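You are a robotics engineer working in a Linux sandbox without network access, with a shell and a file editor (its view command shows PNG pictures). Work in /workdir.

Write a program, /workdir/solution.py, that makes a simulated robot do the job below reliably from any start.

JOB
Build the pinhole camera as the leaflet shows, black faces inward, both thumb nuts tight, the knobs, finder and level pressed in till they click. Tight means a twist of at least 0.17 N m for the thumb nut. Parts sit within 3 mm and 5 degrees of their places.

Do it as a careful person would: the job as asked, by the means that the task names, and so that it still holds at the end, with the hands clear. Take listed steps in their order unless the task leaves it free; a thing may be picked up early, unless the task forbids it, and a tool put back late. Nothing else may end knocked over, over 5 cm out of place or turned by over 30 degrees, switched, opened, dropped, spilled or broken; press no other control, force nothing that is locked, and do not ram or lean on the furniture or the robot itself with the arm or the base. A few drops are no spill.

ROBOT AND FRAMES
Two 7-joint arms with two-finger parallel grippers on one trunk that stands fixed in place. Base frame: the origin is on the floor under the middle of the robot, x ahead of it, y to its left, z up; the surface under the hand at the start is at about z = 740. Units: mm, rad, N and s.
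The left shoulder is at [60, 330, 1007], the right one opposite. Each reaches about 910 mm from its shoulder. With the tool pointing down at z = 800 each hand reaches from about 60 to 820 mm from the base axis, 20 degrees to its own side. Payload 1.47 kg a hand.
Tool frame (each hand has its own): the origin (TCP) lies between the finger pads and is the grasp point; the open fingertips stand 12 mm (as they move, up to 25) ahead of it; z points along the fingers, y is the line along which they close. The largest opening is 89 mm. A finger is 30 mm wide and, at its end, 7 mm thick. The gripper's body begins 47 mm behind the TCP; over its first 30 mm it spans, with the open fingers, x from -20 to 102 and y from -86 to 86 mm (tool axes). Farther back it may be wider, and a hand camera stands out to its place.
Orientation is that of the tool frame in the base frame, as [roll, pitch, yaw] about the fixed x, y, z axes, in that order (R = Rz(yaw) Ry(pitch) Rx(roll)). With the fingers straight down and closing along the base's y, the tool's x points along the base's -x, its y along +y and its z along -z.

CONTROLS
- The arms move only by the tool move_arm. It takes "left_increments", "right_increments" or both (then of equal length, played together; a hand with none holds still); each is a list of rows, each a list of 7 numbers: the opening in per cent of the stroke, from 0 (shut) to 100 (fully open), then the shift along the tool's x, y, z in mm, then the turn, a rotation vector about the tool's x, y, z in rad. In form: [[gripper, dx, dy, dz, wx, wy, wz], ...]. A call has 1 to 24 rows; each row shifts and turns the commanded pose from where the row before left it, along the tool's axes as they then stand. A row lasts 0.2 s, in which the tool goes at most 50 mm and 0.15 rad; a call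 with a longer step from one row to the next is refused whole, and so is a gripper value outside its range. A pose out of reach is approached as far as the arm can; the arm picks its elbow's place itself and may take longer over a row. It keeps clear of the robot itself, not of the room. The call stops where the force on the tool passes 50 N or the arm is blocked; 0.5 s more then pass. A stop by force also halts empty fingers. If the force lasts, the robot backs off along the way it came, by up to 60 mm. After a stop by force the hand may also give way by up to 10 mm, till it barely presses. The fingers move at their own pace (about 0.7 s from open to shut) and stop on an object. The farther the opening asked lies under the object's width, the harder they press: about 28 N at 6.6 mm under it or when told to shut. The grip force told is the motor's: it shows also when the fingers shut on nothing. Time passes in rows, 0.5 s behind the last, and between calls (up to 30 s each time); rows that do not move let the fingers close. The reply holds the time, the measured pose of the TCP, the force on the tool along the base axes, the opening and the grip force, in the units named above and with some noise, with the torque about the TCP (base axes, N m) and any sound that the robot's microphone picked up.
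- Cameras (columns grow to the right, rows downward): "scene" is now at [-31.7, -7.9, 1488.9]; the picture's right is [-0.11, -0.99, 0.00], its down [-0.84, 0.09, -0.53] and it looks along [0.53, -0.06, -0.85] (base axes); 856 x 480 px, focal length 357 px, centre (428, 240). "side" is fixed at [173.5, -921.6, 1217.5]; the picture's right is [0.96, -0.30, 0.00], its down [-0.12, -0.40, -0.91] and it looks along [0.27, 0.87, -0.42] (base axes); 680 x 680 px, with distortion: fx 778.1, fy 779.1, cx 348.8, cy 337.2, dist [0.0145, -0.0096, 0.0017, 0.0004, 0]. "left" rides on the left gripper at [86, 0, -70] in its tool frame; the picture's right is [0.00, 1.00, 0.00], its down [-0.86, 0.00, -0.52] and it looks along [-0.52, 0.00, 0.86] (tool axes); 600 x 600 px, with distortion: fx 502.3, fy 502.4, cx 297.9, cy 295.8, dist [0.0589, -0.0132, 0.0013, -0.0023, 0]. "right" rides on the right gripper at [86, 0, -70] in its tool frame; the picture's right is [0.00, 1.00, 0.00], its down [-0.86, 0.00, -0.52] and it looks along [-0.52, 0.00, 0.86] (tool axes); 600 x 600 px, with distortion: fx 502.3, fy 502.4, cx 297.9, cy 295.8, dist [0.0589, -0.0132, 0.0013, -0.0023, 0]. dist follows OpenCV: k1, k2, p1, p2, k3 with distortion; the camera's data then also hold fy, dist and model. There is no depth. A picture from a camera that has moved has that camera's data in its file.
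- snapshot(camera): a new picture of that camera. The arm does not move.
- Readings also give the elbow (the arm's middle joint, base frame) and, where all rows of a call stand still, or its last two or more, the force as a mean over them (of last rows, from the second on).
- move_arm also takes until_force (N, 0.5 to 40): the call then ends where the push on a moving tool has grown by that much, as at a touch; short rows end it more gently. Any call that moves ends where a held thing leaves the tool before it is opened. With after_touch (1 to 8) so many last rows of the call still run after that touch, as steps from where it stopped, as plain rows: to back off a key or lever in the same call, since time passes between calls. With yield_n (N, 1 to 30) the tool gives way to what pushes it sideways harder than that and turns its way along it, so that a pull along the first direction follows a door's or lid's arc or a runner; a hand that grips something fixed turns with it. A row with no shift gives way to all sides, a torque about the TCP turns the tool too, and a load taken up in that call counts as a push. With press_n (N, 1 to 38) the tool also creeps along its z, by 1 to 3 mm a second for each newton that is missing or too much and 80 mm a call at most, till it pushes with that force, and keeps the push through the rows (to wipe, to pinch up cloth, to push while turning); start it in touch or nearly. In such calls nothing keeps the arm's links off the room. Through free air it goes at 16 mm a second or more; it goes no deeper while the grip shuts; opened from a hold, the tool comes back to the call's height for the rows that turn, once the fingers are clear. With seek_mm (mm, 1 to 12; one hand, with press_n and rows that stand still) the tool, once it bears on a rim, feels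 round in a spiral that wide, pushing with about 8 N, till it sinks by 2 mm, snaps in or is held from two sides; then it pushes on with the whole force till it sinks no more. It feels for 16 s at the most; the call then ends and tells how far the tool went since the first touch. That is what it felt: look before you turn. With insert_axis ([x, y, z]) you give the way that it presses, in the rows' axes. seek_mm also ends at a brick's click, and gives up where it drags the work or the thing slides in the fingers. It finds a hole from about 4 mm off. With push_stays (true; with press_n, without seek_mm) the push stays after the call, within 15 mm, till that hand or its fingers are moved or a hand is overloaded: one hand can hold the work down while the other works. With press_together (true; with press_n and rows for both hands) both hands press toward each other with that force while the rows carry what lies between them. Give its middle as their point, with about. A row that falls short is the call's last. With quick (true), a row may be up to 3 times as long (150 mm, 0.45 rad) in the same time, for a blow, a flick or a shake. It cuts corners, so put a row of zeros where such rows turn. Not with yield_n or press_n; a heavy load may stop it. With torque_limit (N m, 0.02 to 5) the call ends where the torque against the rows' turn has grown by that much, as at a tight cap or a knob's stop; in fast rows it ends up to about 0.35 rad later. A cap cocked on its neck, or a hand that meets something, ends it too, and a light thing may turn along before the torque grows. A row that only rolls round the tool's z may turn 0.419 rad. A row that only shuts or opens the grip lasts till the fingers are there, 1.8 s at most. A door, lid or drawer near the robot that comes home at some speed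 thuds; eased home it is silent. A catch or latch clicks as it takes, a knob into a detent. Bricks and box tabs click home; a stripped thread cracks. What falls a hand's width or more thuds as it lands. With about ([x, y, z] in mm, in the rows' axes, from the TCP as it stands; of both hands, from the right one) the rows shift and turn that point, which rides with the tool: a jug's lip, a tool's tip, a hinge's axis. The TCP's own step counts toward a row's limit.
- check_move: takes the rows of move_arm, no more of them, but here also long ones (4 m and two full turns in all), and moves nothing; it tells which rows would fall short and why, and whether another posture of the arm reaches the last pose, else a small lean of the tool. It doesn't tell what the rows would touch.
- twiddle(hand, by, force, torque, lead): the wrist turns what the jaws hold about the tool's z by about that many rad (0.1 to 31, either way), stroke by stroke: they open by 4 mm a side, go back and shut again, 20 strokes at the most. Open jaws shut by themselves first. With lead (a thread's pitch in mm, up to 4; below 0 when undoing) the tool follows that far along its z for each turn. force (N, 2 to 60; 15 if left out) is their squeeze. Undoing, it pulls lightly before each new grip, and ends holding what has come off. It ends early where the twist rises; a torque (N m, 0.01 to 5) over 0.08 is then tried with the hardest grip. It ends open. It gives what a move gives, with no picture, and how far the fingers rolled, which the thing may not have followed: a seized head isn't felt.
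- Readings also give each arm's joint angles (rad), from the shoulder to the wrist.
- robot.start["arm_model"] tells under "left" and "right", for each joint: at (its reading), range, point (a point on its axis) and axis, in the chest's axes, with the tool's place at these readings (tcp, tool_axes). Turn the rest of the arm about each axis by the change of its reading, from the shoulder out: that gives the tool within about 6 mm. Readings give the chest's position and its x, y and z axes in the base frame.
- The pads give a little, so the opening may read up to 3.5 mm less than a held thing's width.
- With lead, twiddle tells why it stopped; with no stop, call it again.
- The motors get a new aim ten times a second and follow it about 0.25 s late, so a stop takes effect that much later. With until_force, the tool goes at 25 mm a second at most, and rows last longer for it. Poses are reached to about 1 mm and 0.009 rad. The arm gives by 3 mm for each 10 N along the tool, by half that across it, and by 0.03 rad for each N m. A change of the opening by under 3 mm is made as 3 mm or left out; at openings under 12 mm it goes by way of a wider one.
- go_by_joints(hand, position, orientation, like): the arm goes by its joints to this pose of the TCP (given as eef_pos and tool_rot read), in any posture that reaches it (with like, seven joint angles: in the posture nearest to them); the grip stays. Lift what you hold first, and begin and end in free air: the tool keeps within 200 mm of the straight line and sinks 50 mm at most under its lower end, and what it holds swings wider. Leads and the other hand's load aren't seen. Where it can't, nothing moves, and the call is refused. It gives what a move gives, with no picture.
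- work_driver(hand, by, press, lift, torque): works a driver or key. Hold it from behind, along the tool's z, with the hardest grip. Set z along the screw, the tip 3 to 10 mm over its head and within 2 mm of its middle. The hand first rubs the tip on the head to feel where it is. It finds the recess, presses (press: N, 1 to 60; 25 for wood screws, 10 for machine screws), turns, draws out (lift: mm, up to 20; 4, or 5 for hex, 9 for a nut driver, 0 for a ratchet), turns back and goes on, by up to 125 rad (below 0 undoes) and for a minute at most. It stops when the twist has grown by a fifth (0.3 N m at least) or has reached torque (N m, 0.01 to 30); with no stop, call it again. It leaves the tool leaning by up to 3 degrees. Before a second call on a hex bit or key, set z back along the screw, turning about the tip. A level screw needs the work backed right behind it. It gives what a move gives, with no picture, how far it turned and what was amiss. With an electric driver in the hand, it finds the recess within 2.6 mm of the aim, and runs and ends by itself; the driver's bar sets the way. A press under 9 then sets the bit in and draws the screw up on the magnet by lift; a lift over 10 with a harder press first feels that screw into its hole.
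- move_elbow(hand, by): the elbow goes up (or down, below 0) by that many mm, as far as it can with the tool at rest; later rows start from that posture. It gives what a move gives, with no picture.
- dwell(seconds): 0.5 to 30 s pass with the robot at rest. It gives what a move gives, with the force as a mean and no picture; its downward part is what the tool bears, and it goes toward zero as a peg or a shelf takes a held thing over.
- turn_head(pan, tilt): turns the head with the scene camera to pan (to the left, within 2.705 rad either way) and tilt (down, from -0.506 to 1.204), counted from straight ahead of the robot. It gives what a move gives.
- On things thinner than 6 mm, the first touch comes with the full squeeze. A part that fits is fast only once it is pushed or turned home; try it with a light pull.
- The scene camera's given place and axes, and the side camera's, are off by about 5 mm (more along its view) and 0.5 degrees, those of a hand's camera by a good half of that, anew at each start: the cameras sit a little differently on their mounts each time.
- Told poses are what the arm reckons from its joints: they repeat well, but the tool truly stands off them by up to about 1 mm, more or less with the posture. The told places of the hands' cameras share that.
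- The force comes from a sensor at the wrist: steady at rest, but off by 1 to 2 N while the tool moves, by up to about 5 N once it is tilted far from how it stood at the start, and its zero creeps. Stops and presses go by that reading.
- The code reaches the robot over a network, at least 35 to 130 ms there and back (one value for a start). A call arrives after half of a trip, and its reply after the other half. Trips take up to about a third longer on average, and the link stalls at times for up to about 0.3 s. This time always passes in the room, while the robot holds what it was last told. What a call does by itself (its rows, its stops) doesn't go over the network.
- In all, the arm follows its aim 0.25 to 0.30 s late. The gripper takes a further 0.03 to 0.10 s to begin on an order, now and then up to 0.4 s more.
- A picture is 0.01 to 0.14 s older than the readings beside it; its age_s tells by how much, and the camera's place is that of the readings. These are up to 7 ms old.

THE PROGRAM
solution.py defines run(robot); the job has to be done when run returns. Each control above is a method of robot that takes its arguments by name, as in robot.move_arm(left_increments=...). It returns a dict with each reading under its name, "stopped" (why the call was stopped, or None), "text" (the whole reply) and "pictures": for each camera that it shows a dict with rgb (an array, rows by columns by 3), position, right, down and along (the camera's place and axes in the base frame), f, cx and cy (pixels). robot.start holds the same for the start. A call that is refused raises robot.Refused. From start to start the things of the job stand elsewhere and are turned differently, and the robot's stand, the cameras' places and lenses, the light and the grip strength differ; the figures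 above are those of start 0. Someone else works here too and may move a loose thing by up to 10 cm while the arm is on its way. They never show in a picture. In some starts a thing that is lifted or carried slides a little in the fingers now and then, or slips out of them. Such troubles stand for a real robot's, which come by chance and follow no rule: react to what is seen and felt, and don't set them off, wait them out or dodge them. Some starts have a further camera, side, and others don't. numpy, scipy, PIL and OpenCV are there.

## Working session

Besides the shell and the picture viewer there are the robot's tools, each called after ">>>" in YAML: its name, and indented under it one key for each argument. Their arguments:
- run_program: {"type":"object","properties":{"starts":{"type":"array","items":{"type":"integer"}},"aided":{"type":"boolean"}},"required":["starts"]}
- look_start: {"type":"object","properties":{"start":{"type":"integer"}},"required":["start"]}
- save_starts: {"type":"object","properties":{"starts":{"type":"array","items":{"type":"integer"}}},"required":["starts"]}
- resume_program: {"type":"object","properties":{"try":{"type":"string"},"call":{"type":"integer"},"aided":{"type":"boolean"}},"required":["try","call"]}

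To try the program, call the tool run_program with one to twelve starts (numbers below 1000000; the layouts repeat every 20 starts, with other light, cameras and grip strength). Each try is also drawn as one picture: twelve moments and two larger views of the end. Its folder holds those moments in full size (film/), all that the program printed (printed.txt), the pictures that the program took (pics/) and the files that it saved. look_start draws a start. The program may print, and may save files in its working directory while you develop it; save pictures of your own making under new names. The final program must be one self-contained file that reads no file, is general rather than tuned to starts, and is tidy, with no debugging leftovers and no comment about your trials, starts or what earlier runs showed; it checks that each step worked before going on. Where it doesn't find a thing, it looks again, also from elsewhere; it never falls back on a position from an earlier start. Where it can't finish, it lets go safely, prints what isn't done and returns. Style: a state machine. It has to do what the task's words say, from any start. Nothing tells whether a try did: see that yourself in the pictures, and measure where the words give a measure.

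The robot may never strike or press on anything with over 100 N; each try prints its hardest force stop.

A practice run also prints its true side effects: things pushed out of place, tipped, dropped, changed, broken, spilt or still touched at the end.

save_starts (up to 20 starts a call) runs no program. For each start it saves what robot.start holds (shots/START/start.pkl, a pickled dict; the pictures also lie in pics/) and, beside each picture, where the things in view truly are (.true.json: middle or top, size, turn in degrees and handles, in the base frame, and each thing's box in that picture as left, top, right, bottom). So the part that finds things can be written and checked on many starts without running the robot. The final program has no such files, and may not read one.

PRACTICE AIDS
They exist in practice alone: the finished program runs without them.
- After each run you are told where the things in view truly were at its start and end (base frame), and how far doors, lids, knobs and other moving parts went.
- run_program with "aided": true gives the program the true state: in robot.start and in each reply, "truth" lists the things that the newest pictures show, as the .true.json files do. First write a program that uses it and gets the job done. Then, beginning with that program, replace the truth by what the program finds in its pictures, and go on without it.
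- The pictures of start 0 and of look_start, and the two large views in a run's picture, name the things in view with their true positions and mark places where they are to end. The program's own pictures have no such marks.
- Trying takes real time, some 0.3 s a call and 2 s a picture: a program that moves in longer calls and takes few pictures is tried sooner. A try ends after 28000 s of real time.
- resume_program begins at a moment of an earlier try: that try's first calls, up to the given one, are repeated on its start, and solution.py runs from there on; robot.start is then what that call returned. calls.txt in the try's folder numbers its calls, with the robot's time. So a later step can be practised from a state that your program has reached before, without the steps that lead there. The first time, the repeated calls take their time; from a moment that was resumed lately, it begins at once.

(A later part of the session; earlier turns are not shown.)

```bash
cd /workdir/dev; cat p11_job.py
```

```text
# ---------------------------------------------------------------- the job as a state machine

CLICKS = ("knob", "level", "finder")
EASY, TRIES, PATIENCE = 6.5, 12, 7
NUT_TWIST, NUT_LEAD, NUT_START = 0.24, 0.8, 6.8


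def next_aim(tried):
    """The likeliest offset of a hole that was missed at the offsets tried (tool's x, y)."""
    cells = np.array(grid(np.arange(-4, 4.1, 0.25), np.arange(-3, 3.1, 0.25)))
    belief = (1 + ((cells / (1.0, 0.6)) ** 2).sum(1)) ** -2
    for miss in tried:
        belief *= 1 - 0.92 * np.exp(-(((cells - miss) / 0.6) ** 2).sum(1) ** 2)
    near = np.linalg.norm(cells[:, None] - cells, axis=2) < 0.55
    return cells[(near @ belief).argmax()]


class Job(Cell):
    """Each state is a method that does its work and returns the next state.

    step is the leaflet's step at hand, thing the part for it and plan the way to take it. target
    is where the part is to go: its seat (in the base's frame), or the table when staging.
    slack lists the steps whose nuts are run down but not tight yet.
    """

    def __init__(self, robot):
        super().__init__(robot)
        self.overview, self.head = [], None
        self.step = self.thing = self.plan = self.seat = self.target = self.last_seen = None
        self.staging, self.tried, self.slack, self.shunned = False, [], [], set()
        self.troubles = self.stagings = self.presses = 0

    @property
    def arm(self):
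        return self.plan.arm

    @property
    def kind(self):
        return KINDS[STEPS[self.step][0]]

    def run(self, state):
        while state:
            note("==", state.__name__)  #D
            try:
                state = state()
            except (Trouble, self.robot.Refused) as trouble:
                print(f"{state.__name__}: {trouble}")
                note("TROUBLE", state.__name__, trouble)  #D
                self.troubles += 1
                state = self.recover if self.troubles < PATIENCE + 4 else None

    # Finding out how things stand

    def survey(self):
        """Pictures of the whole table, and a first look for the base."""
        order = sorted(self.arms, key=lambda arm: -arm.side * arm.T[1, 3])
        self.overview, self.bench = [], Bench()
        for arm in order:
            self.park(arm)
            self.overview.append((arm, arm.look()))
        for arm in order:
            middle = (490 + 60 * (-1) ** self.troubles * min(self.troubles, 1), arm.side * 120, TABLE)
            if self.travel(arm, arm.viewpoint(middle, 540 - 25 * self.troubles, -arm.side * 0.2)):
                self.overview.append((arm, arm.look()))
            self.park(arm)
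        self.head = self.head_view()
        self.bench.survey([view for _, view in self.overview], self.head, ("leaflet", "tray", "rack", "base"))
        if self.bench.missing("base"):
            raise Trouble("the base isn't found")
        return self.set_up

    def set_up(self):
        """Calibrates both hands on the base and reads the table with them."""
        for arm in self.arms:
            self.calibrate(arm)
        for arm, view in self.overview:
            view.T = view.tool @ arm.mount
        self.bench.things = [self.bench.base]
        self.bench.survey([view for _, view in self.overview], self.head, ("leaflet", "tray", "rack") + LOOSE)
        self.look_for(LOOSE)
        self.surveyed = True
        return self.choose

    def choose(self):
        """Takes up the leaflet's next step, with the nearest part for it."""
        todo = [step for step in range(len(STEPS)) if step not in self.bench.built]
        if self.slack and STEPS[todo[0]][0] != "thumb nut":
            if self.step < todo[0]: self.step = todo[0]; checkpoint(self); self.step -= 1  #D
            return self.tighten
        if not todo:
            return self.finish
        if todo[0] != self.step:
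            self.step, self.shunned, self.last_seen = todo[0], set(), None
            self.troubles = self.stagings = 0
            checkpoint(self)  #D
        seat = (self.bench.base.T @ STEPS[self.step][1])[:3, 3]
        things = self.bench.named(self.kind.name)
        if not things or self.last_seen is not None:
            return self.search
        self.thing = min(things, key=lambda thing: norm(thing.middle - seat))
        return self.make_plan if self.thing.slotted and self.kind.spin != 1 and not self.troubles else self.inspect

    def search(self):
        """Looks for a part whose place isn't known, first where it was last seen."""
        first, self.last_seen = self.last_seen, None
        self.look_for([self.kind.name], first)
        if not self.bench.named(self.kind.name):
            raise Trouble(f"no {self.kind.name} is found")
        return self.choose

    def inspect(self):
        """A close look at the part, to tell how it lies."""
        thing, views, find = self.thing, [], None
        arms = sorted(self.arms, key=lambda arm: 150 * arm.parked - arm.side * thing.middle[1])
        for leans in ((0.4, 0.6, 0.15), (0.6, 0.8, 0.3)):
            looks = (self.view_of(arm, thing.middle, 190 + thing.kind.shape.radius, leans, None, (thing,), views)
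                     for arm in arms)
            views = views + list(itertools.islice(filter(None, looks), 1))
            if views:
                find = self.bench.refind(thing, views, True)
                show("inspect", views[-1], find, thing)  #D
            if find and find.merit > 1.4 and find.support > 0.68:
                break
        if find:
            thing.T = find.T
            return self.make_plan
        self.bench.things.remove(thing)
        self.bench.mistakes.append((thing.kind, thing.middle))
        self.last_seen = thing.middle
        raise Trouble(f"the {thing.kind.name} isn't where it was seen")

    # Taking a part

    def make_plan(self):
        """Chooses hand and grasp: straight to the seat, or else by way of the table."""
        kind, bench = self.kind, self.bench
        solids, seat = bench.solids(self.thing), bench.base.T @ STEPS[self.step][1]
        picks = Sites(alike(kind, self.thing.T), solids)
        seats = Sites([seat @ likeness for likeness in kind.likenesses()], solids, kind.fall,
                      steepest=0.04 if kind.name == "thumb nut" else STEEPEST)
        costs = {arm: 0.4 * arm.parked for arm in self.arms}
        plan = direct = self.first_possible(plans(kind, picks, seats, costs))
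        if self.stagings < 4 and (direct is None or direct.cost > EASY):
            limit, onward = direct.cost - 2.5 if direct else np.inf, {}

            def leads_on(first):
                key = first.place.part.tobytes()
                if key not in onward and len(onward) < 6:
                    onward[key] = next(plans(kind, Sites(alike(kind, first.place.part), solids), seats, costs), None)
                return onward.get(key) and onward[key].cost < limit

            firsts = list(itertools.islice(plans(kind, picks, stages(self.thing, bench), costs), 30))
            plan = self.first_possible(filter(leads_on, firsts)) or direct or self.first_possible(firsts)
        if plan is None:
            self.shunned = set()
            raise Trouble(f"no way to take the {kind.name}")
        self.plan, self.staging, self.target = plan, plan is not direct, plan.place.part
        self.seat = inv(bench.base.T) @ plan.place.part
        note("plan", kind.name, "STAGE" * self.staging, plan.arm.hand, plan.cost, "tip", apply(plan.grasp.G, (0, 0, tip_at(plan.grasp.width))), "tilts", tilts(plan.pick.tool) * 57.3, tilts(plan.place.tool) * 57.3, "gap", plan.pick.gap, "early", plan.place.early)  #D
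        return self.approach

    def first_possible(self, candidates):
        """The first of some plans that the arm can go through, by the robot's own word."""
        refused = set()
        for plan in candidates:
            if plan.sort not in self.shunned | refused:
                if self.within_reach(plan):
                    return plan
                refused.add(plan.sort)
                if len(refused) == 10:
                    break
        return None

    def approach(self):
        """Goes to the part with the fingers just wide enough, and looks at it once more."""
        arm, pick, thing = self.arm, self.plan.pick, self.thing
        arm.grip = 100 * pick.gap / STROKE
        if not self.travel(arm, pick.tool @ shift(z=-BACK_OFF)) or not arm.reaches([pick.tool]):
            self.shunned.add(self.plan.sort)
            return self.make_plan
        view = arm.look()
        find = self.bench.refind(thing, [view], False)
        show("approach", view, find, thing)  #D
        if not find:
            raise Trouble(f"the {self.kind.name} isn't seen before the fingers")
        found = spun_like(self.kind, find.T, thing.T)
        change, thing.T = found @ inv(thing.T), found
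        far, angle = apart(change @ pick.part, pick.part)
        if far > 7 or angle > 0.15:
            raise Trouble(f"the {self.kind.name} doesn't lie as it did")
        pick.part, pick.tool = change @ pick.part, change @ pick.tool
        return self.grip

    def grip(self):
        arm, pick, grasp = self.arm, self.plan.pick, self.plan.grasp
        arm.follow(backed(pick.tool, BACK_OFF - 5))
        if not arm.follow([pick.tool], until_force=8) and apart(arm.T, pick.tool)[0] > 2:
            self.shunned.add(self.plan.sort)
            raise Trouble("the fingers met something")
        arm.settle(pick.tool, (0, 0, 15))
        arm.set_gap(0)
        note("gap", arm.gap, grasp.width, arm.force)  #D
        if not -min(3.0, 0.6 * grasp.width) < arm.gap - grasp.width < 1.5:
            arm.set_gap(pick.gap)
            raise Trouble("the grip missed")
        miss = inv(arm.T) @ pick.tool
        arm.load = self.kind.shape, pose(miss[:3, 3] * (1, 0, 1), rot(rotvec(miss) * (0, 1, 0))) @ inv(grasp.G)
        arm.load_width = min(arm.gap, grasp.width)
        self.bench.things.remove(self.thing)
        if not arm.follow([cleared(arm.aim, arm.balls(), self.obstacles())], stride=16):
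            raise Trouble(f"the {self.kind.name} can't be lifted")
        return self.carry

    # Setting it in place

    def over_target(self, height):
        """The tool's pose that holds the part so high over where it is to go."""
        return raised(self.target @ inv(self.arm.load[1]), height)

    def foot(self):
        """The middle of the held part's lower end in the tool frame."""
        shape = self.kind.shape
        return apply(inv(self.over_target(0)), self.target[:3, 3] - shape.lowest(self.target[:3, :3]) * UP)

    def height(self):
        return self.arm.T[2, 3] - self.over_target(0)[2, 3]

    def offset(self):
        """How far the part's foot is from over its place, across and along the jaws."""
        return self.sideways() @ (apply(self.arm.T, self.foot()) - apply(self.over_target(0), self.foot()))

    def sideways(self):
        across = unit(self.arm.T[:3, 1] * (1, 1, 0))
        return np.array([cross(across, UP), across])

    def sight(self, doubt=False):
        """Measures the part in the fingers and the camera under it in one picture."""
        arm = self.arm
        view = arm.look()
        if doubt:
            self.measure_load(arm, view)
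        else:
            arm.load = arm.load[0], self.fit_load(arm, view, arm.load[1])[0]
        held = [(arm.load[0], view.tool @ arm.load[1])]
        if not self.staging:
            if not self.locate_base(view, held):
                self.find_base(arm)
            self.target = self.locate_host(view, self.kind.hosts, held) @ self.seat
        show("sight", view, held + [self.bench.base.solid])  #D

    def carry(self):
        """Brings the part over its place, which may have moved meanwhile."""
        arm = self.arm
        for _ in range(4):
            if not self.travel(arm, cleared(self.over_target(0), arm.balls(), self.obstacles())):
                self.shunned.add(self.plan.sort)
                raise Trouble(f"no way to carry the {self.kind.name}")
            self.sight(True)
            if norm(self.offset()) < 20:
                return self.set_down if self.staging else self.align
        raise Trouble("the camera isn't made out")

    def set_down(self):
        """Stands the part on the table, to be taken again in another way."""
        arm = self.arm
        arm.follow([self.over_target(self.height()), self.over_target(14)], stride=20)
        arm.settle(self.over_target(14), within=3)
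        self.lower(-5, 3)
        self.thing, self.stagings = Thing(self.kind, self.target), self.stagings + 1
        self.shunned = set()
        self.let_go()
        self.bench.things.append(self.thing)
        return self.inspect

    def align(self):
        arm, hover = self.arm, self.kind.entry[0] + 4
        arm.follow([self.over_target(self.height()), self.over_target(min(self.height(), hover + 10))], stride=20)
        arm.follow([self.over_target(hover)], rest=1, until_force=5)
        for _ in range(3):
            self.sight()
            goal = self.over_target(hover)
            far = apart(goal, arm.T)[0]
            if far > 15:
                return self.carry
            arm.settle(goal, self.foot())
            if far < 2.5:
                break
        self.tried, self.rig.clicked = [], False
        note("aligned", self.offset(), rotvec(inv(self.target) @ arm.T @ arm.load[1]) * 57.3)  #D
        return self.insert

    def lower(self, end, force=6):
        """Lowers the part to a height over its place, slowly where it meets something."""
        arm, path = self.arm, []
        start = height = self.height()
        while height > end:
            slow = any(-2 < height - mark < 5 for mark in (*self.kind.entry, 0))
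            height = max(height - (1.4 if slow else 4), end)
            path.append(raised(arm.aim, height - start))
        if path:
            arm.follow(path, until_force=force)
        note("lowered", self.height(), self.offset(), arm.force)  #D
        return self.height()

    def insert(self):
        early = self.plan.place.early
        height = self.lower(early or -2)
        if self.kind.name == "thumb nut":
            return self.unjam if height > NUT_START else self.run_down
        if self.kind.name in CLICKS:
            return self.unjam if height > self.kind.entry[0] - 1.2 else self.release
        return self.unjam if height > max(early + 1.5, 4) else self.release

    def unjam(self):
        """Lifts a part that has met a rim and tries again, with a new look or a little aside."""
        arm, height = self.arm, self.height()
        if len(self.tried) == TRIES:
            raise Trouble(f"the {self.kind.name} sticks {height:.1f} mm over its seat")
        mark = min(self.kind.entry, key=lambda mark: abs(mark - height))
        if 1.5 < abs(mark - height) < 5:
            arm.load, height = (arm.load[0], inv(arm.T) @ raised(arm.T @ arm.load[1], mark - height)), mark
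        touched = arm.T
        arm.follow([raised(arm.aim, 3)], rest=1)
        if len(self.tried) % 4 == 0:
            self.sight(height > self.kind.entry[0] - 3)
        self.tried.append(self.offset() + self.sideways() @ (apply(touched, self.foot()) - apply(arm.T, self.foot())))
        aside = next_aim(self.tried)
        arm.settle(pose(aside @ self.sideways()) @ self.over_target(height + 3), self.foot())
        note("retry", len(self.tried), "missed", self.tried[-1], "aim", aside)  #D
        return self.insert

    def let_go(self):
        arm = self.arm
        arm.load = None
        arm.set_gap(self.plan.place.gap)
        arm.follow(backed(arm.aim, 30), stride=10)
        arm.grip = max(arm.grip, 60)
        arm.follow([raised(arm.aim, 25)], rest=1)

    def release(self):
        self.let_go()
        self.presses = 0
        return self.press if self.kind.name in CLICKS else self.verify

    # Fastening and checking it

    def run_down(self):
        """Spins the nut down its post till it meets the top plate."""
        arm = self.arm
        arm.load = None
        for _ in range(4):
            reply = arm.call("twiddle", hand=arm.hand, by=20.0, force=15, torque=0.06, lead=NUT_LEAD)
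            if reply["stopped"]:
                break
        self.plan.place.gap = arm.gap
        return self.release

    def tighten(self):
        """One hand holds the camera down by one nut while the other turns the other nut tight."""
        bench, step = self.bench, self.slack[0]
        seat = STEPS[step][1]
        near, far = (apply(bench.base.T, seat[:3, 3] * (k, 1, 1)) for k in (1, -1))
        arms = sorted(self.arms, key=lambda arm: arm.side * (far - near)[1])
        for arm, helper, needed in ((*arms, True), (*arms[::-1], True), (*arms, False), (*arms[::-1], False)):
            over = self.plumb(arm, near + (4 + tip_at(25)) * UP, 40)
            arm.grip = 100 * 40 / STROKE
            if self.travel(arm, raised(over, 35)) and (self.hold_down(helper, far + 14 * UP, over) or not needed):
                break
        else:
            raise Trouble("no way to the thumb nut")
        if not self.locate_base(arm.look()):
            raise Trouble("the camera isn't made out")
        over = pose(apply(bench.base.T, seat[:3, 3]) - near) @ over
        if not arm.follow([raised(over, 30), over], until_force=8):
            raise Trouble("the fingers met something")
        arm.settle(over)
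        reply = arm.call("twiddle", hand=arm.hand, by=8.0, force=30, torque=NUT_TWIST, lead=NUT_LEAD / 8)
        for each in (arm, helper):
            each.follow([raised(each.aim, 40 * (not each.parked))], stride=15)
        if "torque" not in (reply["stopped"] or ""):
            raise Trouble("the thumb nut isn't tight yet")
        self.slack.remove(step)
        return self.choose

    def press(self):
        """Presses the part home with the shut fingertips."""
        arm, shape = self.arm, self.kind.shape
        tool, arm.grip = self.plumb(arm, self.target[:3, 3] + (shape.hi[2] + tip_at(0)) * UP, 0), 0.0
        self.bench.things.append(Thing(self.kind, raised(self.target, min(self.kind.entry[0], 15))))
        moved = self.travel(arm, raised(tool, 24))
        self.bench.things.pop()
        if not moved:
            raise Trouble(f"no way to press the {self.kind.name}")
        self.presses += 1
        arm.follow([raised(tool, lift) for lift in (19, 15, 12, 9, 6, 4, 2, 0, -2, -4)], until_force=4)
        note("touch", arm.T[2, 3] - tool[2, 3])  #D
        if arm.stopped and arm.T[2, 3] - tool[2, 3] < 8:
            arm.play([[0.0] * 7] * 8, press_n=23 + 5 * self.presses if self.kind.name in CLICKS else 8)
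        note("pressed", arm.T[2, 3] - tool[2, 3], arm.force)  #D
        arm.follow([raised(tool, 25)], stride=10)
        arm.grip = 60
        arm.follow([raised(tool, 55)], rest=1)
        return self.verify

    def verify(self):
        """Looks whether the part sits on its seat, if need be from a second side."""
        bench, shape, view = self.bench, self.kind.shape, self.arm.look()
        clicked = self.kind.name not in CLICKS or self.rig.clicked
        for second in (False, True):
            if second:
                top = self.target[:3, 3] + shape.hi[2] * UP
                view = self.view_of(self.arm, top, 190, (0.6, 0.4), None, (bench.base,), [view]) or view
            self.locate_base(view, [(shape, self.target)])
            seat = bench.base.T @ self.seat
            T, share, count = fit(shape, seat, [view], (0.5, 0.5, 2, 0.005, 0.005, 0.01), about=seat[:3, 3],
                                  others=[bench.base.solid], reaches=COARSE[1:])
            note("verify", (inv(seat) @ T)[:3, 3], rotvec(inv(seat) @ T) * 57.3, share, count)  #D
            show("verify", view, [(shape, T), bench.base.solid])  #D
            if share > 0.42 and apart(seat, T)[0] < 2.7 and (clicked or self.presses > 1):
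                bench.build(self.step)
                self.slack += [self.step] * (self.kind.name == "thumb nut")
                return self.choose
        if self.presses < 1 + (self.kind.name in CLICKS) and self.kind.name != "thumb nut":
            return self.press
        self.last_seen = seat[:3, 3]
        raise Trouble(f"the {self.kind.name} isn't seen on its seat")

    # When something has gone wrong, and at the end

    def recover(self):
        """Frees the hands and takes the step up anew, or gives up."""
        if self.plan and self.bench.missing(self.kind.name) > 0 and self.last_seen is None:
            self.last_seen = self.arm.T[:3, 3]
        for arm in self.arms:
            if arm.load:
                self.put_down(arm)
            elif not arm.parked:
                self.withdraw(arm)
        if self.troubles >= PATIENCE:
            return self.finish
        return self.choose if self.surveyed else self.survey

    def put_down(self, arm):
        """Sets the part in the fingers on a free spot of the table."""
        shape, H = arm.load
        arm.follow([cleared(arm.aim, arm.balls(), self.obstacles())], stride=10)
        T = arm.T @ H
        for spot, _ in free_spots(self.kind, self.bench, self.bench.solids()):
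            self.target = pose((*(spot - T[:3, :3] @ shape.middle)[:2], TABLE + shape.lowest(T[:3, :3])), T[:3, :3])
            if self.travel(arm, self.over_target(25)):
                break
        self.lower(-5, 3)
        self.last_seen = arm.T[:3, 3]
        self.let_go()

    def finish(self):
        """Takes both hands clear and says what is left to do."""
        left = [name for step, (name, _) in enumerate(STEPS) if step not in self.bench.built]
        left += ["tightening a thumb nut"] * len(self.slack)
        print("Not done: " + ", ".join(left) if left else "The camera is built.")
        self.troubles = 2 * PATIENCE
        for arm in self.arms:
            self.park(arm)


def run(robot):
    job = Job(robot)
    job.run(job.survey)
```

```bash
cd /workdir/dev; cat p10_cell.py
```

```text
# ---------------------------------------------------------------- moving and looking

PINCH = np.array([0.0, 0.0, 16.0])


@functools.lru_cache(maxsize=None)
def blanket(height):
    """A layer over the whole table that stands for things whose places aren't known."""
    return Shape([box(1000, 1600, (0, height), "print")], step=500), shift(500, 0, TABLE)


def slide_cost(shape, A, B, pinch):
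    """The evidence that it takes to believe in a slide from pose A to B. A turn about the pinch
    or a slide downward is likelier than any other."""
    x, y, z = apply(B @ inv(A), pinch) - pinch
    return 0.25 * gone(shape, A, B) + 0.7 * math.hypot(x, y, max(z, 0))


class Cell:
    """The robot at its bench."""

    def __init__(self, robot):
        self.robot, self.rig, self.bench = robot, Rig(robot), Bench()
        self.arms, self.surveyed = self.rig.arms, False

    def obstacles(self, height=75):
        return Obstacles(self.bench.solids() + [blanket(height if self.surveyed else 105)])

    def make_room(self, arm):
        for other in self.arms:
            if other is not arm and not other.parked:
                self.park(other)

    def move(self, arm, goal):
        """Moves an arm to goal, over whatever is in the way; tells whether it got there."""
        for _ in range(2):
            paths = itertools.islice(routes(arm, goal, self.obstacles()), 0, 9, 2)
            path = next((path for path in paths if len(path) < 24 and arm.reaches(path)), None)
            if path is None:
                break
            if arm.follow(path, rest=1):
                return True
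            note("SHORT", arm.hand, apart(arm.T, goal), arm.stopped, arm.q)  #D
            if arm.stopped and "force" in arm.stopped:
                raise Trouble(f"the {arm.hand} arm has met something")
        note("no route", arm.hand, goal[:3, 3])  #D
        return False

    def travel(self, arm, goal):
        self.make_room(arm)
        return self.move(arm, goal)

    def park(self, arm):
        """Takes an arm up and aside, where its camera sees its half of the table."""
        for heading in (0, 0.8, -0.8):
            if self.move(arm, arm.viewpoint((480, arm.side * 390, TABLE), 540, heading)):
                break
        arm.parked = True

    def withdraw(self, arm):
        """Draws an empty hand back along its fingers and up."""
        back = arm.aim @ shift(z=-20)
        arm.follow([back, cleared(back, arm.balls(), self.obstacles())], stride=15)

    def within_reach(self, plan):
        """Asks the robot whether the arm can go through a plan."""
        arm, path = plan.arm, []
        here, q = arm.aim, arm.q
        for site in (plan.pick, plan.place):
            above = raised(site.tool, 90)
            leg, q = swing(arm.chain, here, q, above)
            if not leg:
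                return False
            path, here = path + leg[2:-1:2] + [above, site.tool, above], above
        self.make_room(arm)
        return len(path) < 24 and arm.reaches(path[:-1])

    def plumb(self, arm, place, gap):
        """A handy pose of the tool at a place, with the fingers straight down."""
        tools = [pose(place, self.bench.base.T[:3, :3] @ rot(k * math.pi / 4 * UP) @ DOWN) for k in range(8)]
        Q, costs = arm.chain.solve(tools, arm.q)
        obstacles = Obstacles(self.bench.solids())
        costs += 0.3 * np.abs(Q[:, 6] - arm.q[6]) - [room_for([tool], gap, obstacles, 3.0) for tool in tools]
        return tools[costs.argmin()]

    def head_view(self):
        return View(self.robot.snapshot(camera="scene")["pictures"]["scene"])

    def view_of(self, arm, target, far, leans=(0.3, 0.54, 0.1), heading=None, without=(), unlike=()):
        """A picture of a point from a pose that the arm gets to easily, or None. The line of sight
        may be hidden by the things without, and is to differ from those of the views unlike."""
        outward = math.atan2(target[1] - arm.side * 330, target[0] - 60)
        choices = grid((far, far + 60, far + 140), np.arange(-5, 7) * math.pi / 6, leans)
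        tools = np.array([arm.viewpoint(target, *choice) for choice in choices])
        Q, costs = arm.chain.solve(tools, arm.q)
        for k, (distance, bearing, lean) in enumerate(choices):
            costs[k] += (distance - far) / 30 + 0.4 * leans.index(lean) + (
                0.3 * abs(Q[k, 6] - arm.q[6]) if heading is None else 2 * abs(wrap(bearing - outward - heading)))
            costs[k] += sum(8 * max(0.0, 0.9 - angle_between((tools[k] @ arm.mount)[:3, 3] - target, view.eye - target))
                            for view in unlike)
        obstacles, balls, tries = self.obstacles(40), arm.balls(), 0
        for k in np.argsort(costs)[:np.isfinite(costs).sum()]:
            eye = (tools[k] @ arm.mount)[:3, 3]
            hidden = any(shape.cast(apply(inv(T), eye), (target - eye)[None] @ T[:3, :3], 4.0)[0][0] < 0.9
                         for shape, T in self.bench.solids(*without))
            if not hidden and is_free([tools[k]], balls, obstacles):
                if self.travel(arm, tools[k]):
                    return arm.look()
                tries += 1
                if tries == 4:
                    break
        return None

    def look_for(self, names, first=None):
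        """Looks over the table, patch by patch, as long as things of the kinds named are missing."""
        places = grid((380, 620), (0, 320, -320))
        if first is not None:
            places = [first[:2]] + sorted(places, key=lambda place: norm(place - first[:2]))
        for x, y in places:
            if all(self.bench.missing(name) <= 0 for name in names):
                return
            arms = sorted(self.arms, key=lambda arm: 150 * arm.parked - arm.side * y)
            views = (self.view_of(arm, np.array([x, y, TABLE]), 360, (0.1, 0.3), 0, self.bench.things) for arm in arms)
            for view in itertools.islice(filter(None, views), 1):
                if view.sees(self.bench.base.middle[None])[0]:
                    self.locate_base(view)
                readings = [self.bench.read(view)]
                for name in names:
                    self.bench.seek(name, readings)
                show("search", view, [t.solid for t in self.bench.named(*names)] + [self.bench.base.solid])  #D

    def calibrate(self, arm):
        """Measures how an arm's camera sits, from views of the base, and finds the base exactly."""
        base = self.bench.base
        target = base.T[:3, 3] + 35 * UP
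        views = [self.view_of(arm, target, far, (lean,), heading, (base,)) for heading, lean, far in
                 ((0, 0.1, 260), (1.9, 0.54, 240), (0, 0.7, 240), (-1.9, 0.54, 240))]
        views = [view for view in views if view]
        readings, results = [Reading(view) for view in views], []
        for T in (base.T, base.T @ turn(z=math.pi)) if len(views) > 1 else ():
            for _ in range(2):
                for view in views:
                    view.T = view.tool @ arm.mount
                offsets = [-nudge(base.kind.shape, level(T), reading) for reading in readings]
                mount, T, share = calibrate(base.kind.shape, level(T), views, arm.mount, offsets)
            results.append((share, mount, T))
        share, mount, T = max(results, key=lambda result: result[0], default=(0, None, None))
        note("calibrate", arm.hand, len(views), [r[0] for r in results])  #D
        if share < 0.62:
            raise Trouble("the base can't be made out")
        arm.mount, base.T = mount, level(T)

    def locate_base(self, view, others=()):
        """Fits the camera, as far as it is built, to a view; tells whether it was seen."""
        base = self.bench.base
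        shape, others = base.kind.shape, list(others) + self.bench.solids(base)

        def fitted(T, loose):
            freedom = (loose, loose, 0.02, 0.0002, 0.0002, 0.01 * loose)
            return fit(shape, level(T), [view], freedom, others=near_to(others, shape, T), reaches=COARSE[1:])[:2]

        T, share = fitted(base.T, 1.2)
        note("base", (T - base.T)[:3, 3], wrap(yaw_of(T) - yaw_of(base.T)) * 57.3, share)  #D
        if share < 0.55:
            starts = [snap(shape, base.T @ turn(z=yaw), view, 12, others) for yaw in (0, -0.05, 0.05)]
            if share < 0.4:
                reading = Reading(view, self.bench.table, others)
                places = seeds(base.kind, [reading], 3, self.bench.floor) + [base.middle]
                finds = self.bench.finds(base.kind, [reading], places, 3, (base,))
                starts += [min((find.T, find.T @ turn(z=math.pi)), key=lambda T: apart(T, base.T)[1]) for find in finds[:2]]
            moved, better = max((fitted(start, 4.0) for start in starts), key=lambda result: result[1])
            note("base moved?", (moved - base.T)[:3, 3], better)  #D
            if better > max(share + 0.1, 0.5):
                T, share = moved, better
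        if share > 0.35:
            base.T = level(T)
        return share > 0.35

    def find_base(self, arm):
        """Looks for the base from higher up, and comes back to the height that the hand had."""
        here = arm.aim
        for lift in (90, 180):
            if arm.reaches([raised(here, lift)]) and arm.follow([raised(here, lift)], stride=30, rest=1):
                if self.locate_base(arm.look(), [(arm.load[0], arm.T @ arm.load[1])]):
                    arm.follow([cleared(here, arm.balls(), self.obstacles())], stride=30)
                    return
        raise Trouble("the camera isn't made out")

    def locate_host(self, view, names, others):
        """The base's frame as the built parts named have it, which may sit a little off."""
        bench = self.bench
        if not names:
            return bench.base.T
        host = assembled(tuple(step for step in bench.built if STEPS[step][0] in names), False)
        rest = assembled(tuple(step for step in bench.built if STEPS[step][0] not in names))
        T, share, _ = fit(host, bench.base.T, [view], (0.4, 0.4, 0.02, 0.0002, 0.0002, 0.004), bench.base.T[:3, :3],
                          others=[(rest, bench.base.T), *others])
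        note("host", (inv(bench.base.T) @ T)[:3, 3], wrap(yaw_of(T) - yaw_of(bench.base.T)) * 57.3, share)  #D
        return level(T)

    def fit_load(self, arm, view, H, loose=False):
        """Fits the pose H of the part in the fingers to a view; returns the pose and its evidence."""
        shape, axes, about = arm.load[0], view.tool[:3, :3], apply(view.tool, PINCH)
        start, others = view.tool @ H, [self.bench.base.solid]
        trials = [(start, (0.6, 0.25, 0.1, 0.003, 0.003, 0.002))]
        if loose:
            swings = [(0, pitch) for pitch in (0, -0.035, 0.035, -0.08, 0.08, -0.2, 0.2)] + [(-0.035, 0), (0.035, 0)]
            swung = [twist(np.array([0, 0, 0, *swing, 0]), axes, about) @ start for swing in swings]
            trials = [(T, (0.6, 0.3, 0.6, 0.01, 0.03, 0.002)) for T in swung]
            for T in swung[:1] + swung[3:7]:
                trials.append((snap(shape, T, view, 12, others, axes.T[::2]), (2, 0.3, 2, 0.01, 0.05, 0.002)))
        results = [fit(shape, T, [view], freedom, axes, about, others, COARSE[1:] if loose else FINE)
                   for T, freedom in trials]
        T, share, evidence = max(results, key=lambda result: result[2] - slide_cost(shape, start, result[0], about))
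        D = inv(view.tool) @ T @ inv(H)  #D
        note("loose" if loose else "load", apply(D, PINCH) - PINCH, rotvec(D)[:2] * 57.3, share, evidence)  #D
        return inv(view.tool) @ T, evidence

    def has_slid(self, arm, view, held, slid):
        """Whether a view speaks clearly for the second of two fits of the part in the fingers."""
        shape, poses = arm.load[0], view.tool @ np.array([held[0], slid[0]])
        gains, areas = self.bench.read(view).score(shape, poses)
        lead = slid[1] - held[1] + 15 * (gains[1] - gains[0]) / (areas.max() + 200)
        doubt = (0.5 + 0.05 * abs(held[1])) * (1 if gone(shape, *poses) > 2 else 4)
        note("lead", lead, "needs", doubt + slide_cost(shape, *poses, apply(view.tool, PINCH)))  #D
        return lead > doubt + slide_cost(shape, *poses, apply(view.tool, PINCH))

    def look_aside(self, arm, view):
        """A picture of the part in the fingers against another background than that of a view."""
        here, obstacles = arm.aim, Obstacles(self.bench.solids())
        up = cleared(here, arm.balls(), self.obstacles())
        asides = sorted((pose(60 * k * self.bench.base.T[:3, 1]) @ up for k in BOTH),
                        key=lambda T: T[:3, 3] @ -view.T[:3, 2])
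        aside = next((T for T in asides if is_free(between(up, T, 6), arm.balls(), obstacles, 10.0)
                      and arm.reaches([up, T])), raised(up, 30))
        arm.follow([up, aside], stride=20, rest=1)
        view = arm.look()
        arm.follow([up, here], stride=20, rest=1)
        return view

    def measure_load(self, arm, view):
        """Looks whether the part has slid in the fingers, and makes sure of a long slide."""
        shape, H = arm.load
        held, slid = (self.fit_load(arm, view, H, loose) for loose in (False, True))
        moved = self.has_slid(arm, view, held, slid)
        if moved and gone(shape, held[0], slid[0]) > 2:
            show("slid", view, [(shape, view.tool @ slid[0]), (shape, view.tool @ held[0])])  #D
            view = self.look_aside(arm, view)
            held, slid = (self.fit_load(arm, view, T) for T, _ in (held, slid))
            moved = self.has_slid(arm, view, held, slid)
            show("slid2", view, [(shape, view.tool @ slid[0]), (shape, view.tool @ held[0])])  #D
            note("SLID" * int(moved))  #D
        arm.load = shape, (slid if moved else held)[0]

    def hold_down(self, arm, point, worker):
        """Sets the shut fingertips on a point and bears down, leaning away from the other hand,
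        which is to spin about its z at the pose worker. Tells whether there was a way."""
        tips, radii = hand_balls(0)
        away = math.atan2(*(point - worker[:3, 3])[1::-1])
        tools = []
        for lean, bearing, spin in grid((0.3, 0.45, 0.6), (0, -0.6, 0.6), np.arange(4) * QUARTER):
            T = turn(z=away + bearing) @ turn(y=lean) @ turn(z=spin) @ pose(rotation=DOWN)
            points = apply(T, tips[radii == 0])
            tools.append(pose(point - points[points[:, 2] < points[:, 2].min() + 0.5].mean(0)) @ T)
        sweep = Shape([cyl(216, (-160, -45), "print"), cyl(130, (-400, 25), "print")], step=200)
        Q, costs = arm.chain.solve(tools, arm.q)
        obstacles = Obstacles(self.bench.solids())
        for k, tool in enumerate(tools):
            room = Obstacles([(sweep, worker)]).room(apply(tool, tips), radii, 60.0)
            free = room > 20 and room_for([raised(tool, 4)], 0, obstacles) > 2
            costs[k] += tilts(tool) + 0.1 * abs(Q[k, 6] - arm.q[6]) - room / 20 if free else np.inf
        arm.grip = 0.0
        for k in np.argsort(costs)[:min(np.isfinite(costs).sum(), 8)]:
            if self.move(arm, raised(tools[k], 22)) and arm.reaches([raised(tools[k], -4)]):
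                arm.follow([raised(tools[k], lift) for lift in (16, 11, 7, 4, 2, 0, -2, -4)], until_force=4)
                arm.play([[0.0] * 7] * 5, press_n=10, push_stays=True)
                note("held down", arm.hand, tilts(tools[k]) * 57.3, (arm.T - tools[k])[:3, 3], arm.force)  #D
                return True
        return False
```

```bash
cd /workdir/dev; cat p09_plan.py p08_bench.py
```

```text
# ---------------------------------------------------------------- planning a pick and a place

BACK_OFF, ROOMY, STEEPEST = 45.0, 5.0, math.radians(62)
GAZE = turn(y=-0.545)


class Grasp:
    """The tool's pose G in a part's frame when the jaws are shut on its width. The grasps of a
    family differ only by a shift."""

    def __init__(self, G, width, cost, family):
        self.G, self.width, self.cost, self.family = G, width, cost, family


@functools.lru_cache(maxsize=None)
def grasps(kind):
    found, tried, itself = [], set(), Obstacles([(kind.shape, np.eye(4))])
    for jaw in kind.jaws:
        y, u = np.eye(3)[jaw.axis], np.eye(3)[1 - jaw.axis]
        faces = np.array([a * u + z * UP for u0, u1, z0, z1 in jaw.faces
                          for a in np.arange(u0 + 0.5, u1) for z in np.arange(z0 + 0.5, z1)])
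        points, radii = hand_balls(round(jaw.width + 4))
        reach, angles = tip_at(jaw.width), np.radians(range(-150 if kind.spin == 1 else 0, 151, 15))
        for (a, height), angle, depth in itertools.product(jaw.aims, angles, (2, 4, 6.5, 9, 12, 16, 21)):
            z = math.sin(angle) * u - math.cos(angle) * UP
            G = pose(a * u + height * UP + (depth - reach) * z, np.column_stack([cross(y, z), y, z]))
            cell = (jaw, angle, *np.round(G[:3, 3] / 1.5))
            if cell in tried:
                continue
            tried.add(cell)
            local = apply(inv(G), faces)
            back = reach - local[:, 2]
            held = local[(back > 0.5) & (back < 34) & (np.abs(local[:, 0]) < np.minimum(14, 11 + 0.8 * back))]
            span = math.sqrt(held.var(0).sum()) if len(held) > 8 else 0.0
            if span > 1.6 and itself.room(apply(G, points), radii, 1.0) > 0.6:
                lever = norm(cross(kind.shape.middle - G[:3, 3], z))
                deep = reach - held[:, 2].min()
                cost = jaw.cost + 4 / min(span, 6) + 8 / deep + 0.02 * (lever + deep + max(deep - 20, 0))
                found += [Grasp(G @ turn(z=roll), jaw.width, cost, (jaw.axis, angle, roll))
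                          for roll in (0, math.pi)]
    return found


def tilts(tools):
    return np.arccos(np.clip(-tools[..., 2, 2], -1, 1))


def room_for(poses, gap, obstacles, enough=ROOMY):
    """The least room that the hand has at poses."""
    points, radii = swept(poses, *hand_balls(round(gap)))
    floor = (points[:, 2] - radii).min() - TABLE
    return floor if floor < 0 else min(3 * floor - 1.5, obstacles.room(points, radii, enough))


def backed(tool, *distances):
    return [tool @ shift(z=-distance) for distance in distances]


class Site:
    """Where a part is taken or let go: its pose, the tool's, the opening, and how much too high."""

    def __init__(self, part, tool, gap, early):
        self.part, self.tool, self.gap, self.early = part, tool, gap, early


def opening(tool, width, obstacles):
    """Ways to come at a part: the opening, no height, and the cost of the tightness."""
    shut = room_for([tool], width, obstacles)
    for spare, cost in ((16, 0.0), (10, 0.4), (6, 1.2)):
        gap = min(max(width + spare, 13), STROKE)
        room = shut if shut < 1 else min(shut, room_for(backed(tool, 0, 12, 26, BACK_OFF), gap, obstacles))
        if room >= 1:
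            yield gap, 0.0, cost + 2.5 * (1 / room - 1 / ROOMY)


def letting_go(tool, width, obstacles, fall):
    """Ways to let a part go: the opening, the height over its seat, and their cost."""
    gap = max(width + 6, 13)
    for early in np.linspace(0, fall, 1 + math.ceil(fall / 2)):
        high = raised(tool, early)
        room = room_for([high], width, obstacles)
        if room >= 0.9:
            room = min(room, room_for([raised(high, 12), raised(high, 30)], width, obstacles),
                       room_for(backed(high, 0, 12, 30), gap, obstacles))
        if room >= 0.9:
            yield gap, early, 0.15 * early + 2 * (1 / room - 1 / ROOMY)
            if room > 2.5:
                return


class Sites:
    """The poses that a part has, or may get if a fall is given, and how the arms can serve them."""

    def __init__(self, poses, solids, fall=None, costs=0.0, steepest=STEEPEST):
        self.poses, self.obstacles, self.fall, self.costs = np.array(poses), Obstacles(solids), fall, costs
        self.steepest, self.strains, self.ways = steepest, {}, {}

    def leaning(self, grasp):
        tools = self.poses @ grasp.G
        askew = np.abs(tools[:, 2, 1])
        fair = (tilts(tools) < self.steepest) & (askew < 0.3)
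        flat = np.maximum(tilts(tools @ GAZE) - 0.8, 0) * (self.fall is not None)
        return np.where(fair, 2.5 * tilts(tools) ** 2 + 4 * flat ** 2 + 6 * askew + self.costs, np.inf)

    def strain(self, arm, grasp):
        """For each pose, how awkward the arm stands; the same for all grasps of a family."""
        if (arm, grasp.family) not in self.strains:
            self.strains[arm, grasp.family] = costs = self.leaning(grasp)
            fair = np.flatnonzero(np.isfinite(costs))
            tools = self.poses[fair] @ grasp.G
            Q, strain = arm.chain.solve(np.concatenate([tools, raised(tools, 90)]), arm.q)
            for k, q, cost in zip(fair, Q, strain.reshape(2, -1).max(0)):
                free = np.isfinite(cost) and self.obstacles.room(*arm.chain.forearm(q)) > 10
                costs[k] += cost + 0.1 * abs(q[6] - arm.q[6]) if free else np.inf
        return self.strains[arm, grasp.family]

    def way(self, grasp, k):
        if (grasp, k) not in self.ways:
            tool = self.poses[k] @ grasp.G
            ways = (opening(tool, grasp.width, self.obstacles) if self.fall is None
                    else letting_go(tool, grasp.width, self.obstacles, self.fall))
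            self.ways[grasp, k] = min(((cost, Site(self.poses[k], tool, gap, early)) for gap, early, cost in ways),
                                      key=lambda way: way[0], default=(np.inf, None))
        return self.ways[grasp, k]

    def best(self, arm, grasp):
        """The cheapest site for an arm and a grasp, after its cost."""
        strain, best = self.strain(arm, grasp), (np.inf, None)
        for k in np.argsort(strain):
            if strain[k] >= best[0] - 0.1:
                break
            cost, site = self.way(grasp, k)
            best = (cost + strain[k], site) if cost + strain[k] < best[0] else best
        return best


class Plan:
    def __init__(self, arm, grasp, pick, place, cost):
        self.arm, self.grasp, self.pick, self.place, self.cost = arm, grasp, pick, place, cost
        self.sort = arm, grasp.family, *np.round(pick.tool[:3, 0]), *np.round(place.tool[:3, 0])


def plans(kind, picks, places, arms):
    """Ways to take a part from one of picks to one of places, the cheapest first.

    arms maps each arm to the cost of using it.
    """
    bounds = [(grasp.cost + extra + picks.strain(arm, grasp).min() + places.strain(arm, grasp).min(), arm, grasp)
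              for grasp in grasps(kind) if np.isfinite(picks.leaning(grasp).min() + places.leaning(grasp).min())
              for arm, extra in arms.items()]
    waiting = []
    for bound, arm, grasp in sorted(bounds, key=lambda item: item[0]) + [(np.inf, None, None)]:
        waiting.sort(key=lambda plan: plan.cost)
        while waiting and waiting[0].cost < bound + 0.3:
            yield waiting.pop(0)
        if not np.isfinite(bound):
            return
        first, pick = picks.best(arm, grasp)
        second, place = places.best(arm, grasp) if pick else (np.inf, None)
        if place:
            waiting.append(Plan(arm, grasp, pick, place, grasp.cost + arms[arm] + first + second))


def squared(kind, T):
    """A round part's pose spun about its axis so that its y is level."""
    if kind.spin or abs(T[2, 2]) > 0.995:
        return T
    return T @ turn(z=math.atan2(T[2, 1], T[2, 0]))


def alike(kind, T):
    return [squared(kind, T) @ likeness for likeness in kind.likenesses()]


def free_spots(kind, bench, solids):
    """Three places on the table with room for a part, the handiest first, each with its cost."""
    places = np.array([(x, y, TABLE + 10) for x, y in grid(range(280, 700, 20), range(-460, 461, 20))])
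    room = np.min([shape.distance(apply(inv(T), places)) for shape, T in solids]
                  + [margin_in(bench.table, places[:, :2])], 0) - kind.shape.radius
    worth = np.minimum(room, 50) - 0.08 * np.linalg.norm((places[:, :2] - (470, 0)) * (1.5, 0.6), axis=1)
    spots = []
    for k in np.argsort(-worth):
        if len(spots) < 3 and all(norm(places[k] - spot) > 90 for spot, _ in spots):
            spots.append((places[k], 0.03 * (worth.max() - worth[k])))
    return spots


def stages(thing, bench):
    """Free places on the table where a part may be put down to be taken anew."""
    kind, solids = thing.kind, bench.solids(thing)
    obstacles, poses, costs = Obstacles(solids), [], []
    for (spot, cost), rest, yaw in grid(free_spots(kind, bench, solids), kind.stands, np.arange(12) * math.pi / 6):
        spins = (0, math.pi) if kind.spin != 1 and abs(rest[2, 2]) < 0.5 else (0,)
        for R in (rot(yaw * UP) @ rest @ rot(spin * UP) for spin in spins):
            T = pose((*(spot - R @ kind.shape.middle)[:2], TABLE + kind.shape.lowest(R)), R)
            points = apply(T, kind.shape.points[::3])
            if obstacles.room(points, np.zeros(len(points))) > 12:
                poses.append(T)
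                costs.append(cost)
    return Sites(np.reshape(poses, (-1, 4, 4)), solids, 5.0 if kind.name in ("level", "thumb nut") else 1.0, np.array(costs))
# ---------------------------------------------------------------- what is on the table

LOOSE = ("front panel", "end block", "film roll", "finder", "level", "thumb nut", "knob")
SMALL = ("finder", "level", "thumb nut", "knob")
FOUND, SURE = 0.65, 0.9


def level(T):
    """A pose set flat on the table."""
    return pose((T[0, 3], T[1, 3], TABLE), rot((0, 0, yaw_of(T))))


def loaded(holder):
    """A holder together with the parts that are always in it."""
    parts = [(KINDS[name].shape, slot) for name, slot in SLOTS[holder.name] if name not in LOOSE]
    return Kind(holder.name, joined([(holder.shape, np.eye(4))] + parts), "pine")


@functools.lru_cache(maxsize=8)
def assembled(steps, with_base=True):
    """The parts of some steps on their seats, as one shape in the base's frame."""
    parts = [(KINDS[STEPS[step][0]].shape, STEPS[step][1]) for step in steps]
    return joined([(KINDS["base"].shape, np.eye(4))] * with_base + parts)


def spun_like(kind, T, model):
    """A round part's pose T, spun about its axis to be most like another."""
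    if kind.spin:
        return T
    x = T[:3, :3].T @ model[:3, 0]
    return T @ turn(z=math.atan2(x[1], x[0]))


class Thing:
    def __init__(self, kind, T):
        self.kind, self.T, self.slotted = kind, T, False

    @property
    def solid(self):
        return self.kind.shape, self.T

    @property
    def middle(self):
        return apply(self.T, self.kind.shape.middle)


class Bench:
    """The table, the loose things on it and the camera as far as it is built."""

    def __init__(self):
        self.table, self.things, self.clutter, self.built = None, [], [], []
        self.mistakes = []

    @property
    def base(self):
        return self.named("base")[0]

    def build(self, step):
        """Notes that a step is done: from now on its part belongs to the base."""
        self.built.append(step)
        self.base.kind = Kind("base", assembled(tuple(self.built)), "walnut black pine")

    def named(self, *names):
        return [thing for thing in self.things if thing.kind.name in names]

    def solids(self, *without):
        return [thing.solid for thing in self.things if thing not in without] + self.clutter

    def floor(self, places, without=()):
        """The height of the table, a holder or the camera's top at places (x, y)."""
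        z = np.full(np.shape(places)[:-1], TABLE)
        tops = [(holder.T, holder.kind.shape.hi) for holder in self.named(*SLOTS) if holder not in without]
        if self.named("base") and self.base not in without:
            closed = any(STEPS[step][0] == "top plate" for step in self.built)
            tops.append((self.base.T, (90, 28, LID) if closed else (90, 40, DECK)))
        for T, top in tops:
            z = z + top[2] * (np.abs((places - T[:2, 3]) @ T[:2, :2]) < top[:2]).all(-1)
        return z

    def read(self, view, *without):
        return Reading(view, self.table, self.solids(*without))

    def finds(self, kind, readings, places, keep=3, without=()):
        """What is found of a kind at places, the best first."""
        found, floor = [], functools.partial(self.floor, without=without)
        for place in places:
            near = [r for r in readings if r.view.within(r.view.project(place), -kind.shape.radius)]
            if near:
                found.append(best_of([Find(kind, T, near, self.solids(*without), odd=odd)
                                      for T, odd in search(kind, near, place, floor, keep)]))
        distinct = []
        for find in sorted(found, key=lambda find: -find.merit):
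            room = np.sort(kind.shape.hi - kind.shape.lo)[1] * 0.7
            if find.merit > FOUND and all(norm(find.middle - other.middle) > room for other in distinct):
                distinct.append(find)
        return distinct

    def add(self, kind, T, readings):
        self.things.append(Thing(kind, T))
        for reading in readings:
            reading.cover(kind.shape, T, grow=1.0)
        return self.things[-1]

    def missing(self, name):
        wanted = sum(part == name for step, (part, _) in enumerate(STEPS) if step not in self.built)
        return (wanted if KINDS[name].jaws else 1) - len(self.named(name))

    def seek(self, name, readings):
        """Adds the things of a kind that aren't known yet, as far as the readings show them."""
        kind, count = KINDS[name], self.missing(name)
        if count > 0:
            sought = loaded(kind) if name in SLOTS else kind
            finds = self.finds(sought, readings, seeds(kind, readings, count + 3 + len(self.mistakes), self.floor))
            if kind.jaws:
                finds = [find for find in finds if find.evidence > 0 and margin_in(self.table, find.middle[:2]) > 3]
            for find in finds:
                find.merit -= 0.35 * sum(kind is other and norm(find.middle - place) < 25
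                                         for other, place in self.mistakes)
            for find in sorted(finds, key=lambda find: -find.merit)[:count]:
                if find.merit > FOUND:
                    note("seek", name, find.middle, find.T[2, 2], find.merit, find.purity, find.support)  #D
                    thing = self.add(kind, find.T, readings)
                    if name in SLOTS:
                        self.unpack(thing, readings)

    def refind(self, thing, views, thorough):
        """Finds a known thing again in close views; if thorough, however it lies and is turned."""
        kind, shape, others, view = thing.kind, thing.kind.shape, self.solids(thing), views[0]
        readings, near = [self.read(each, thing) for each in views], near_to(others, shape, thing.T)
        middle = thing.middle + nudge(shape, thing.T, readings[0], 8, 9)
        middle = view.on_level(view.project(middle), thing.middle[2])
        finds = [Find(kind, T, readings, others) for T in (thing.T, snap(shape, thing.T, view, 10, near))]
        finds.append(Find(kind, pose(middle - thing.middle) @ thing.T, readings, others, odd=True))
        if thorough and not thing.slotted:
            finds += self.finds(kind, readings, [middle], 10, (thing,))
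        best = best_of(finds)
        if thorough and kind.name in SMALL:
            centre = apply(best.T, shape.centroid)
            best = best_of([best] + [Find(kind, T, readings, others, odd)
                                     for T, odd in search_edges(kind, view, centre, self.floor(centre[:2]), near)])
        if thorough and best.support < 0.75 and not thing.slotted:
            leaning = best_of([Find(kind, find.T, readings, others, lean=0.2) for find in (best, finds[-1])])
            note("leaning", best.support, leaning.support, apart(best.T, leaning.T))  #D
            best = leaning if leaning.support > best.support + 0.12 else best
        if thorough and (kind.spin == 1 or abs(best.T[2, 2]) < 0.9 and not kind.ends_alike):
            centre = apply(best.T, shape.centroid)
            about = snap(shape, pose(centre) @ turn(z=math.pi) @ pose(-centre) @ best.T, view, 6, near)
            best = told_apart(best, Find(kind, about, readings, others), views, near)
        self.doubt = best  #D
        sure = best.merit > SURE and best.evidence > 2 or best.support > (0.38 if thing.slotted else 0.7)
        return best if sure else None

    def unpack(self, holder, readings):
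        """Adds the parts in a holder's slots."""
        slots = [(KINDS[name], slot) for name, slot in SLOTS[holder.kind.name]]
        holder.T = max((level(holder.T), level(holder.T) @ turn(z=math.pi)), key=lambda T: sum(
            total_score(kind.shape, [T @ slot], readings)[0, 0] for kind, slot in slots))
        for kind, slot in slots:
            find = Find(kind, holder.T @ slot, readings, [holder.solid])
            if kind.name not in LOOSE or find.purity > -0.3 and find.support > 0.45:
                self.add(kind, holder.T @ slot, readings).slotted = True

    def survey(self, views, head, names):
        """Reads pictures from above, and one from the head, for the kinds named."""
        readings = [Reading(view) for view in views + [head]]
        if self.table is None:
            self.table = table_outline(readings)
        for reading in readings:
            reading.keep_to(self.table)
            for shape, T in self.solids():
                reading.cover(shape, T, grow=1.0)
        close = readings[:-1]
        for name in names:
            if name == SMALL[0] and not self.clutter:
                self.mark_clutter(readings)
            known = len(self.things)
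            self.seek(name, readings if name == "leaflet" else close)
            for thing in self.things[known:]:
                readings[-1].cover(*thing.solid, grow=10.0)

    def mark_clutter(self, readings):
        for reading in readings:
            for place, radius in clutter_in(reading):
                if all(shape.distance(apply(inv(T), (*place, TABLE + 5))[None])[0] > 25
                       for shape, T in self.solids()):
                    shape = Shape([cyl(2 * min(radius, 60), (0, 100), "print")], step=30)
                    self.clutter.append((shape, shift(*place, TABLE)))
        for reading, solid in itertools.product(readings, self.clutter):
            reading.cover(*solid, VOID)
```

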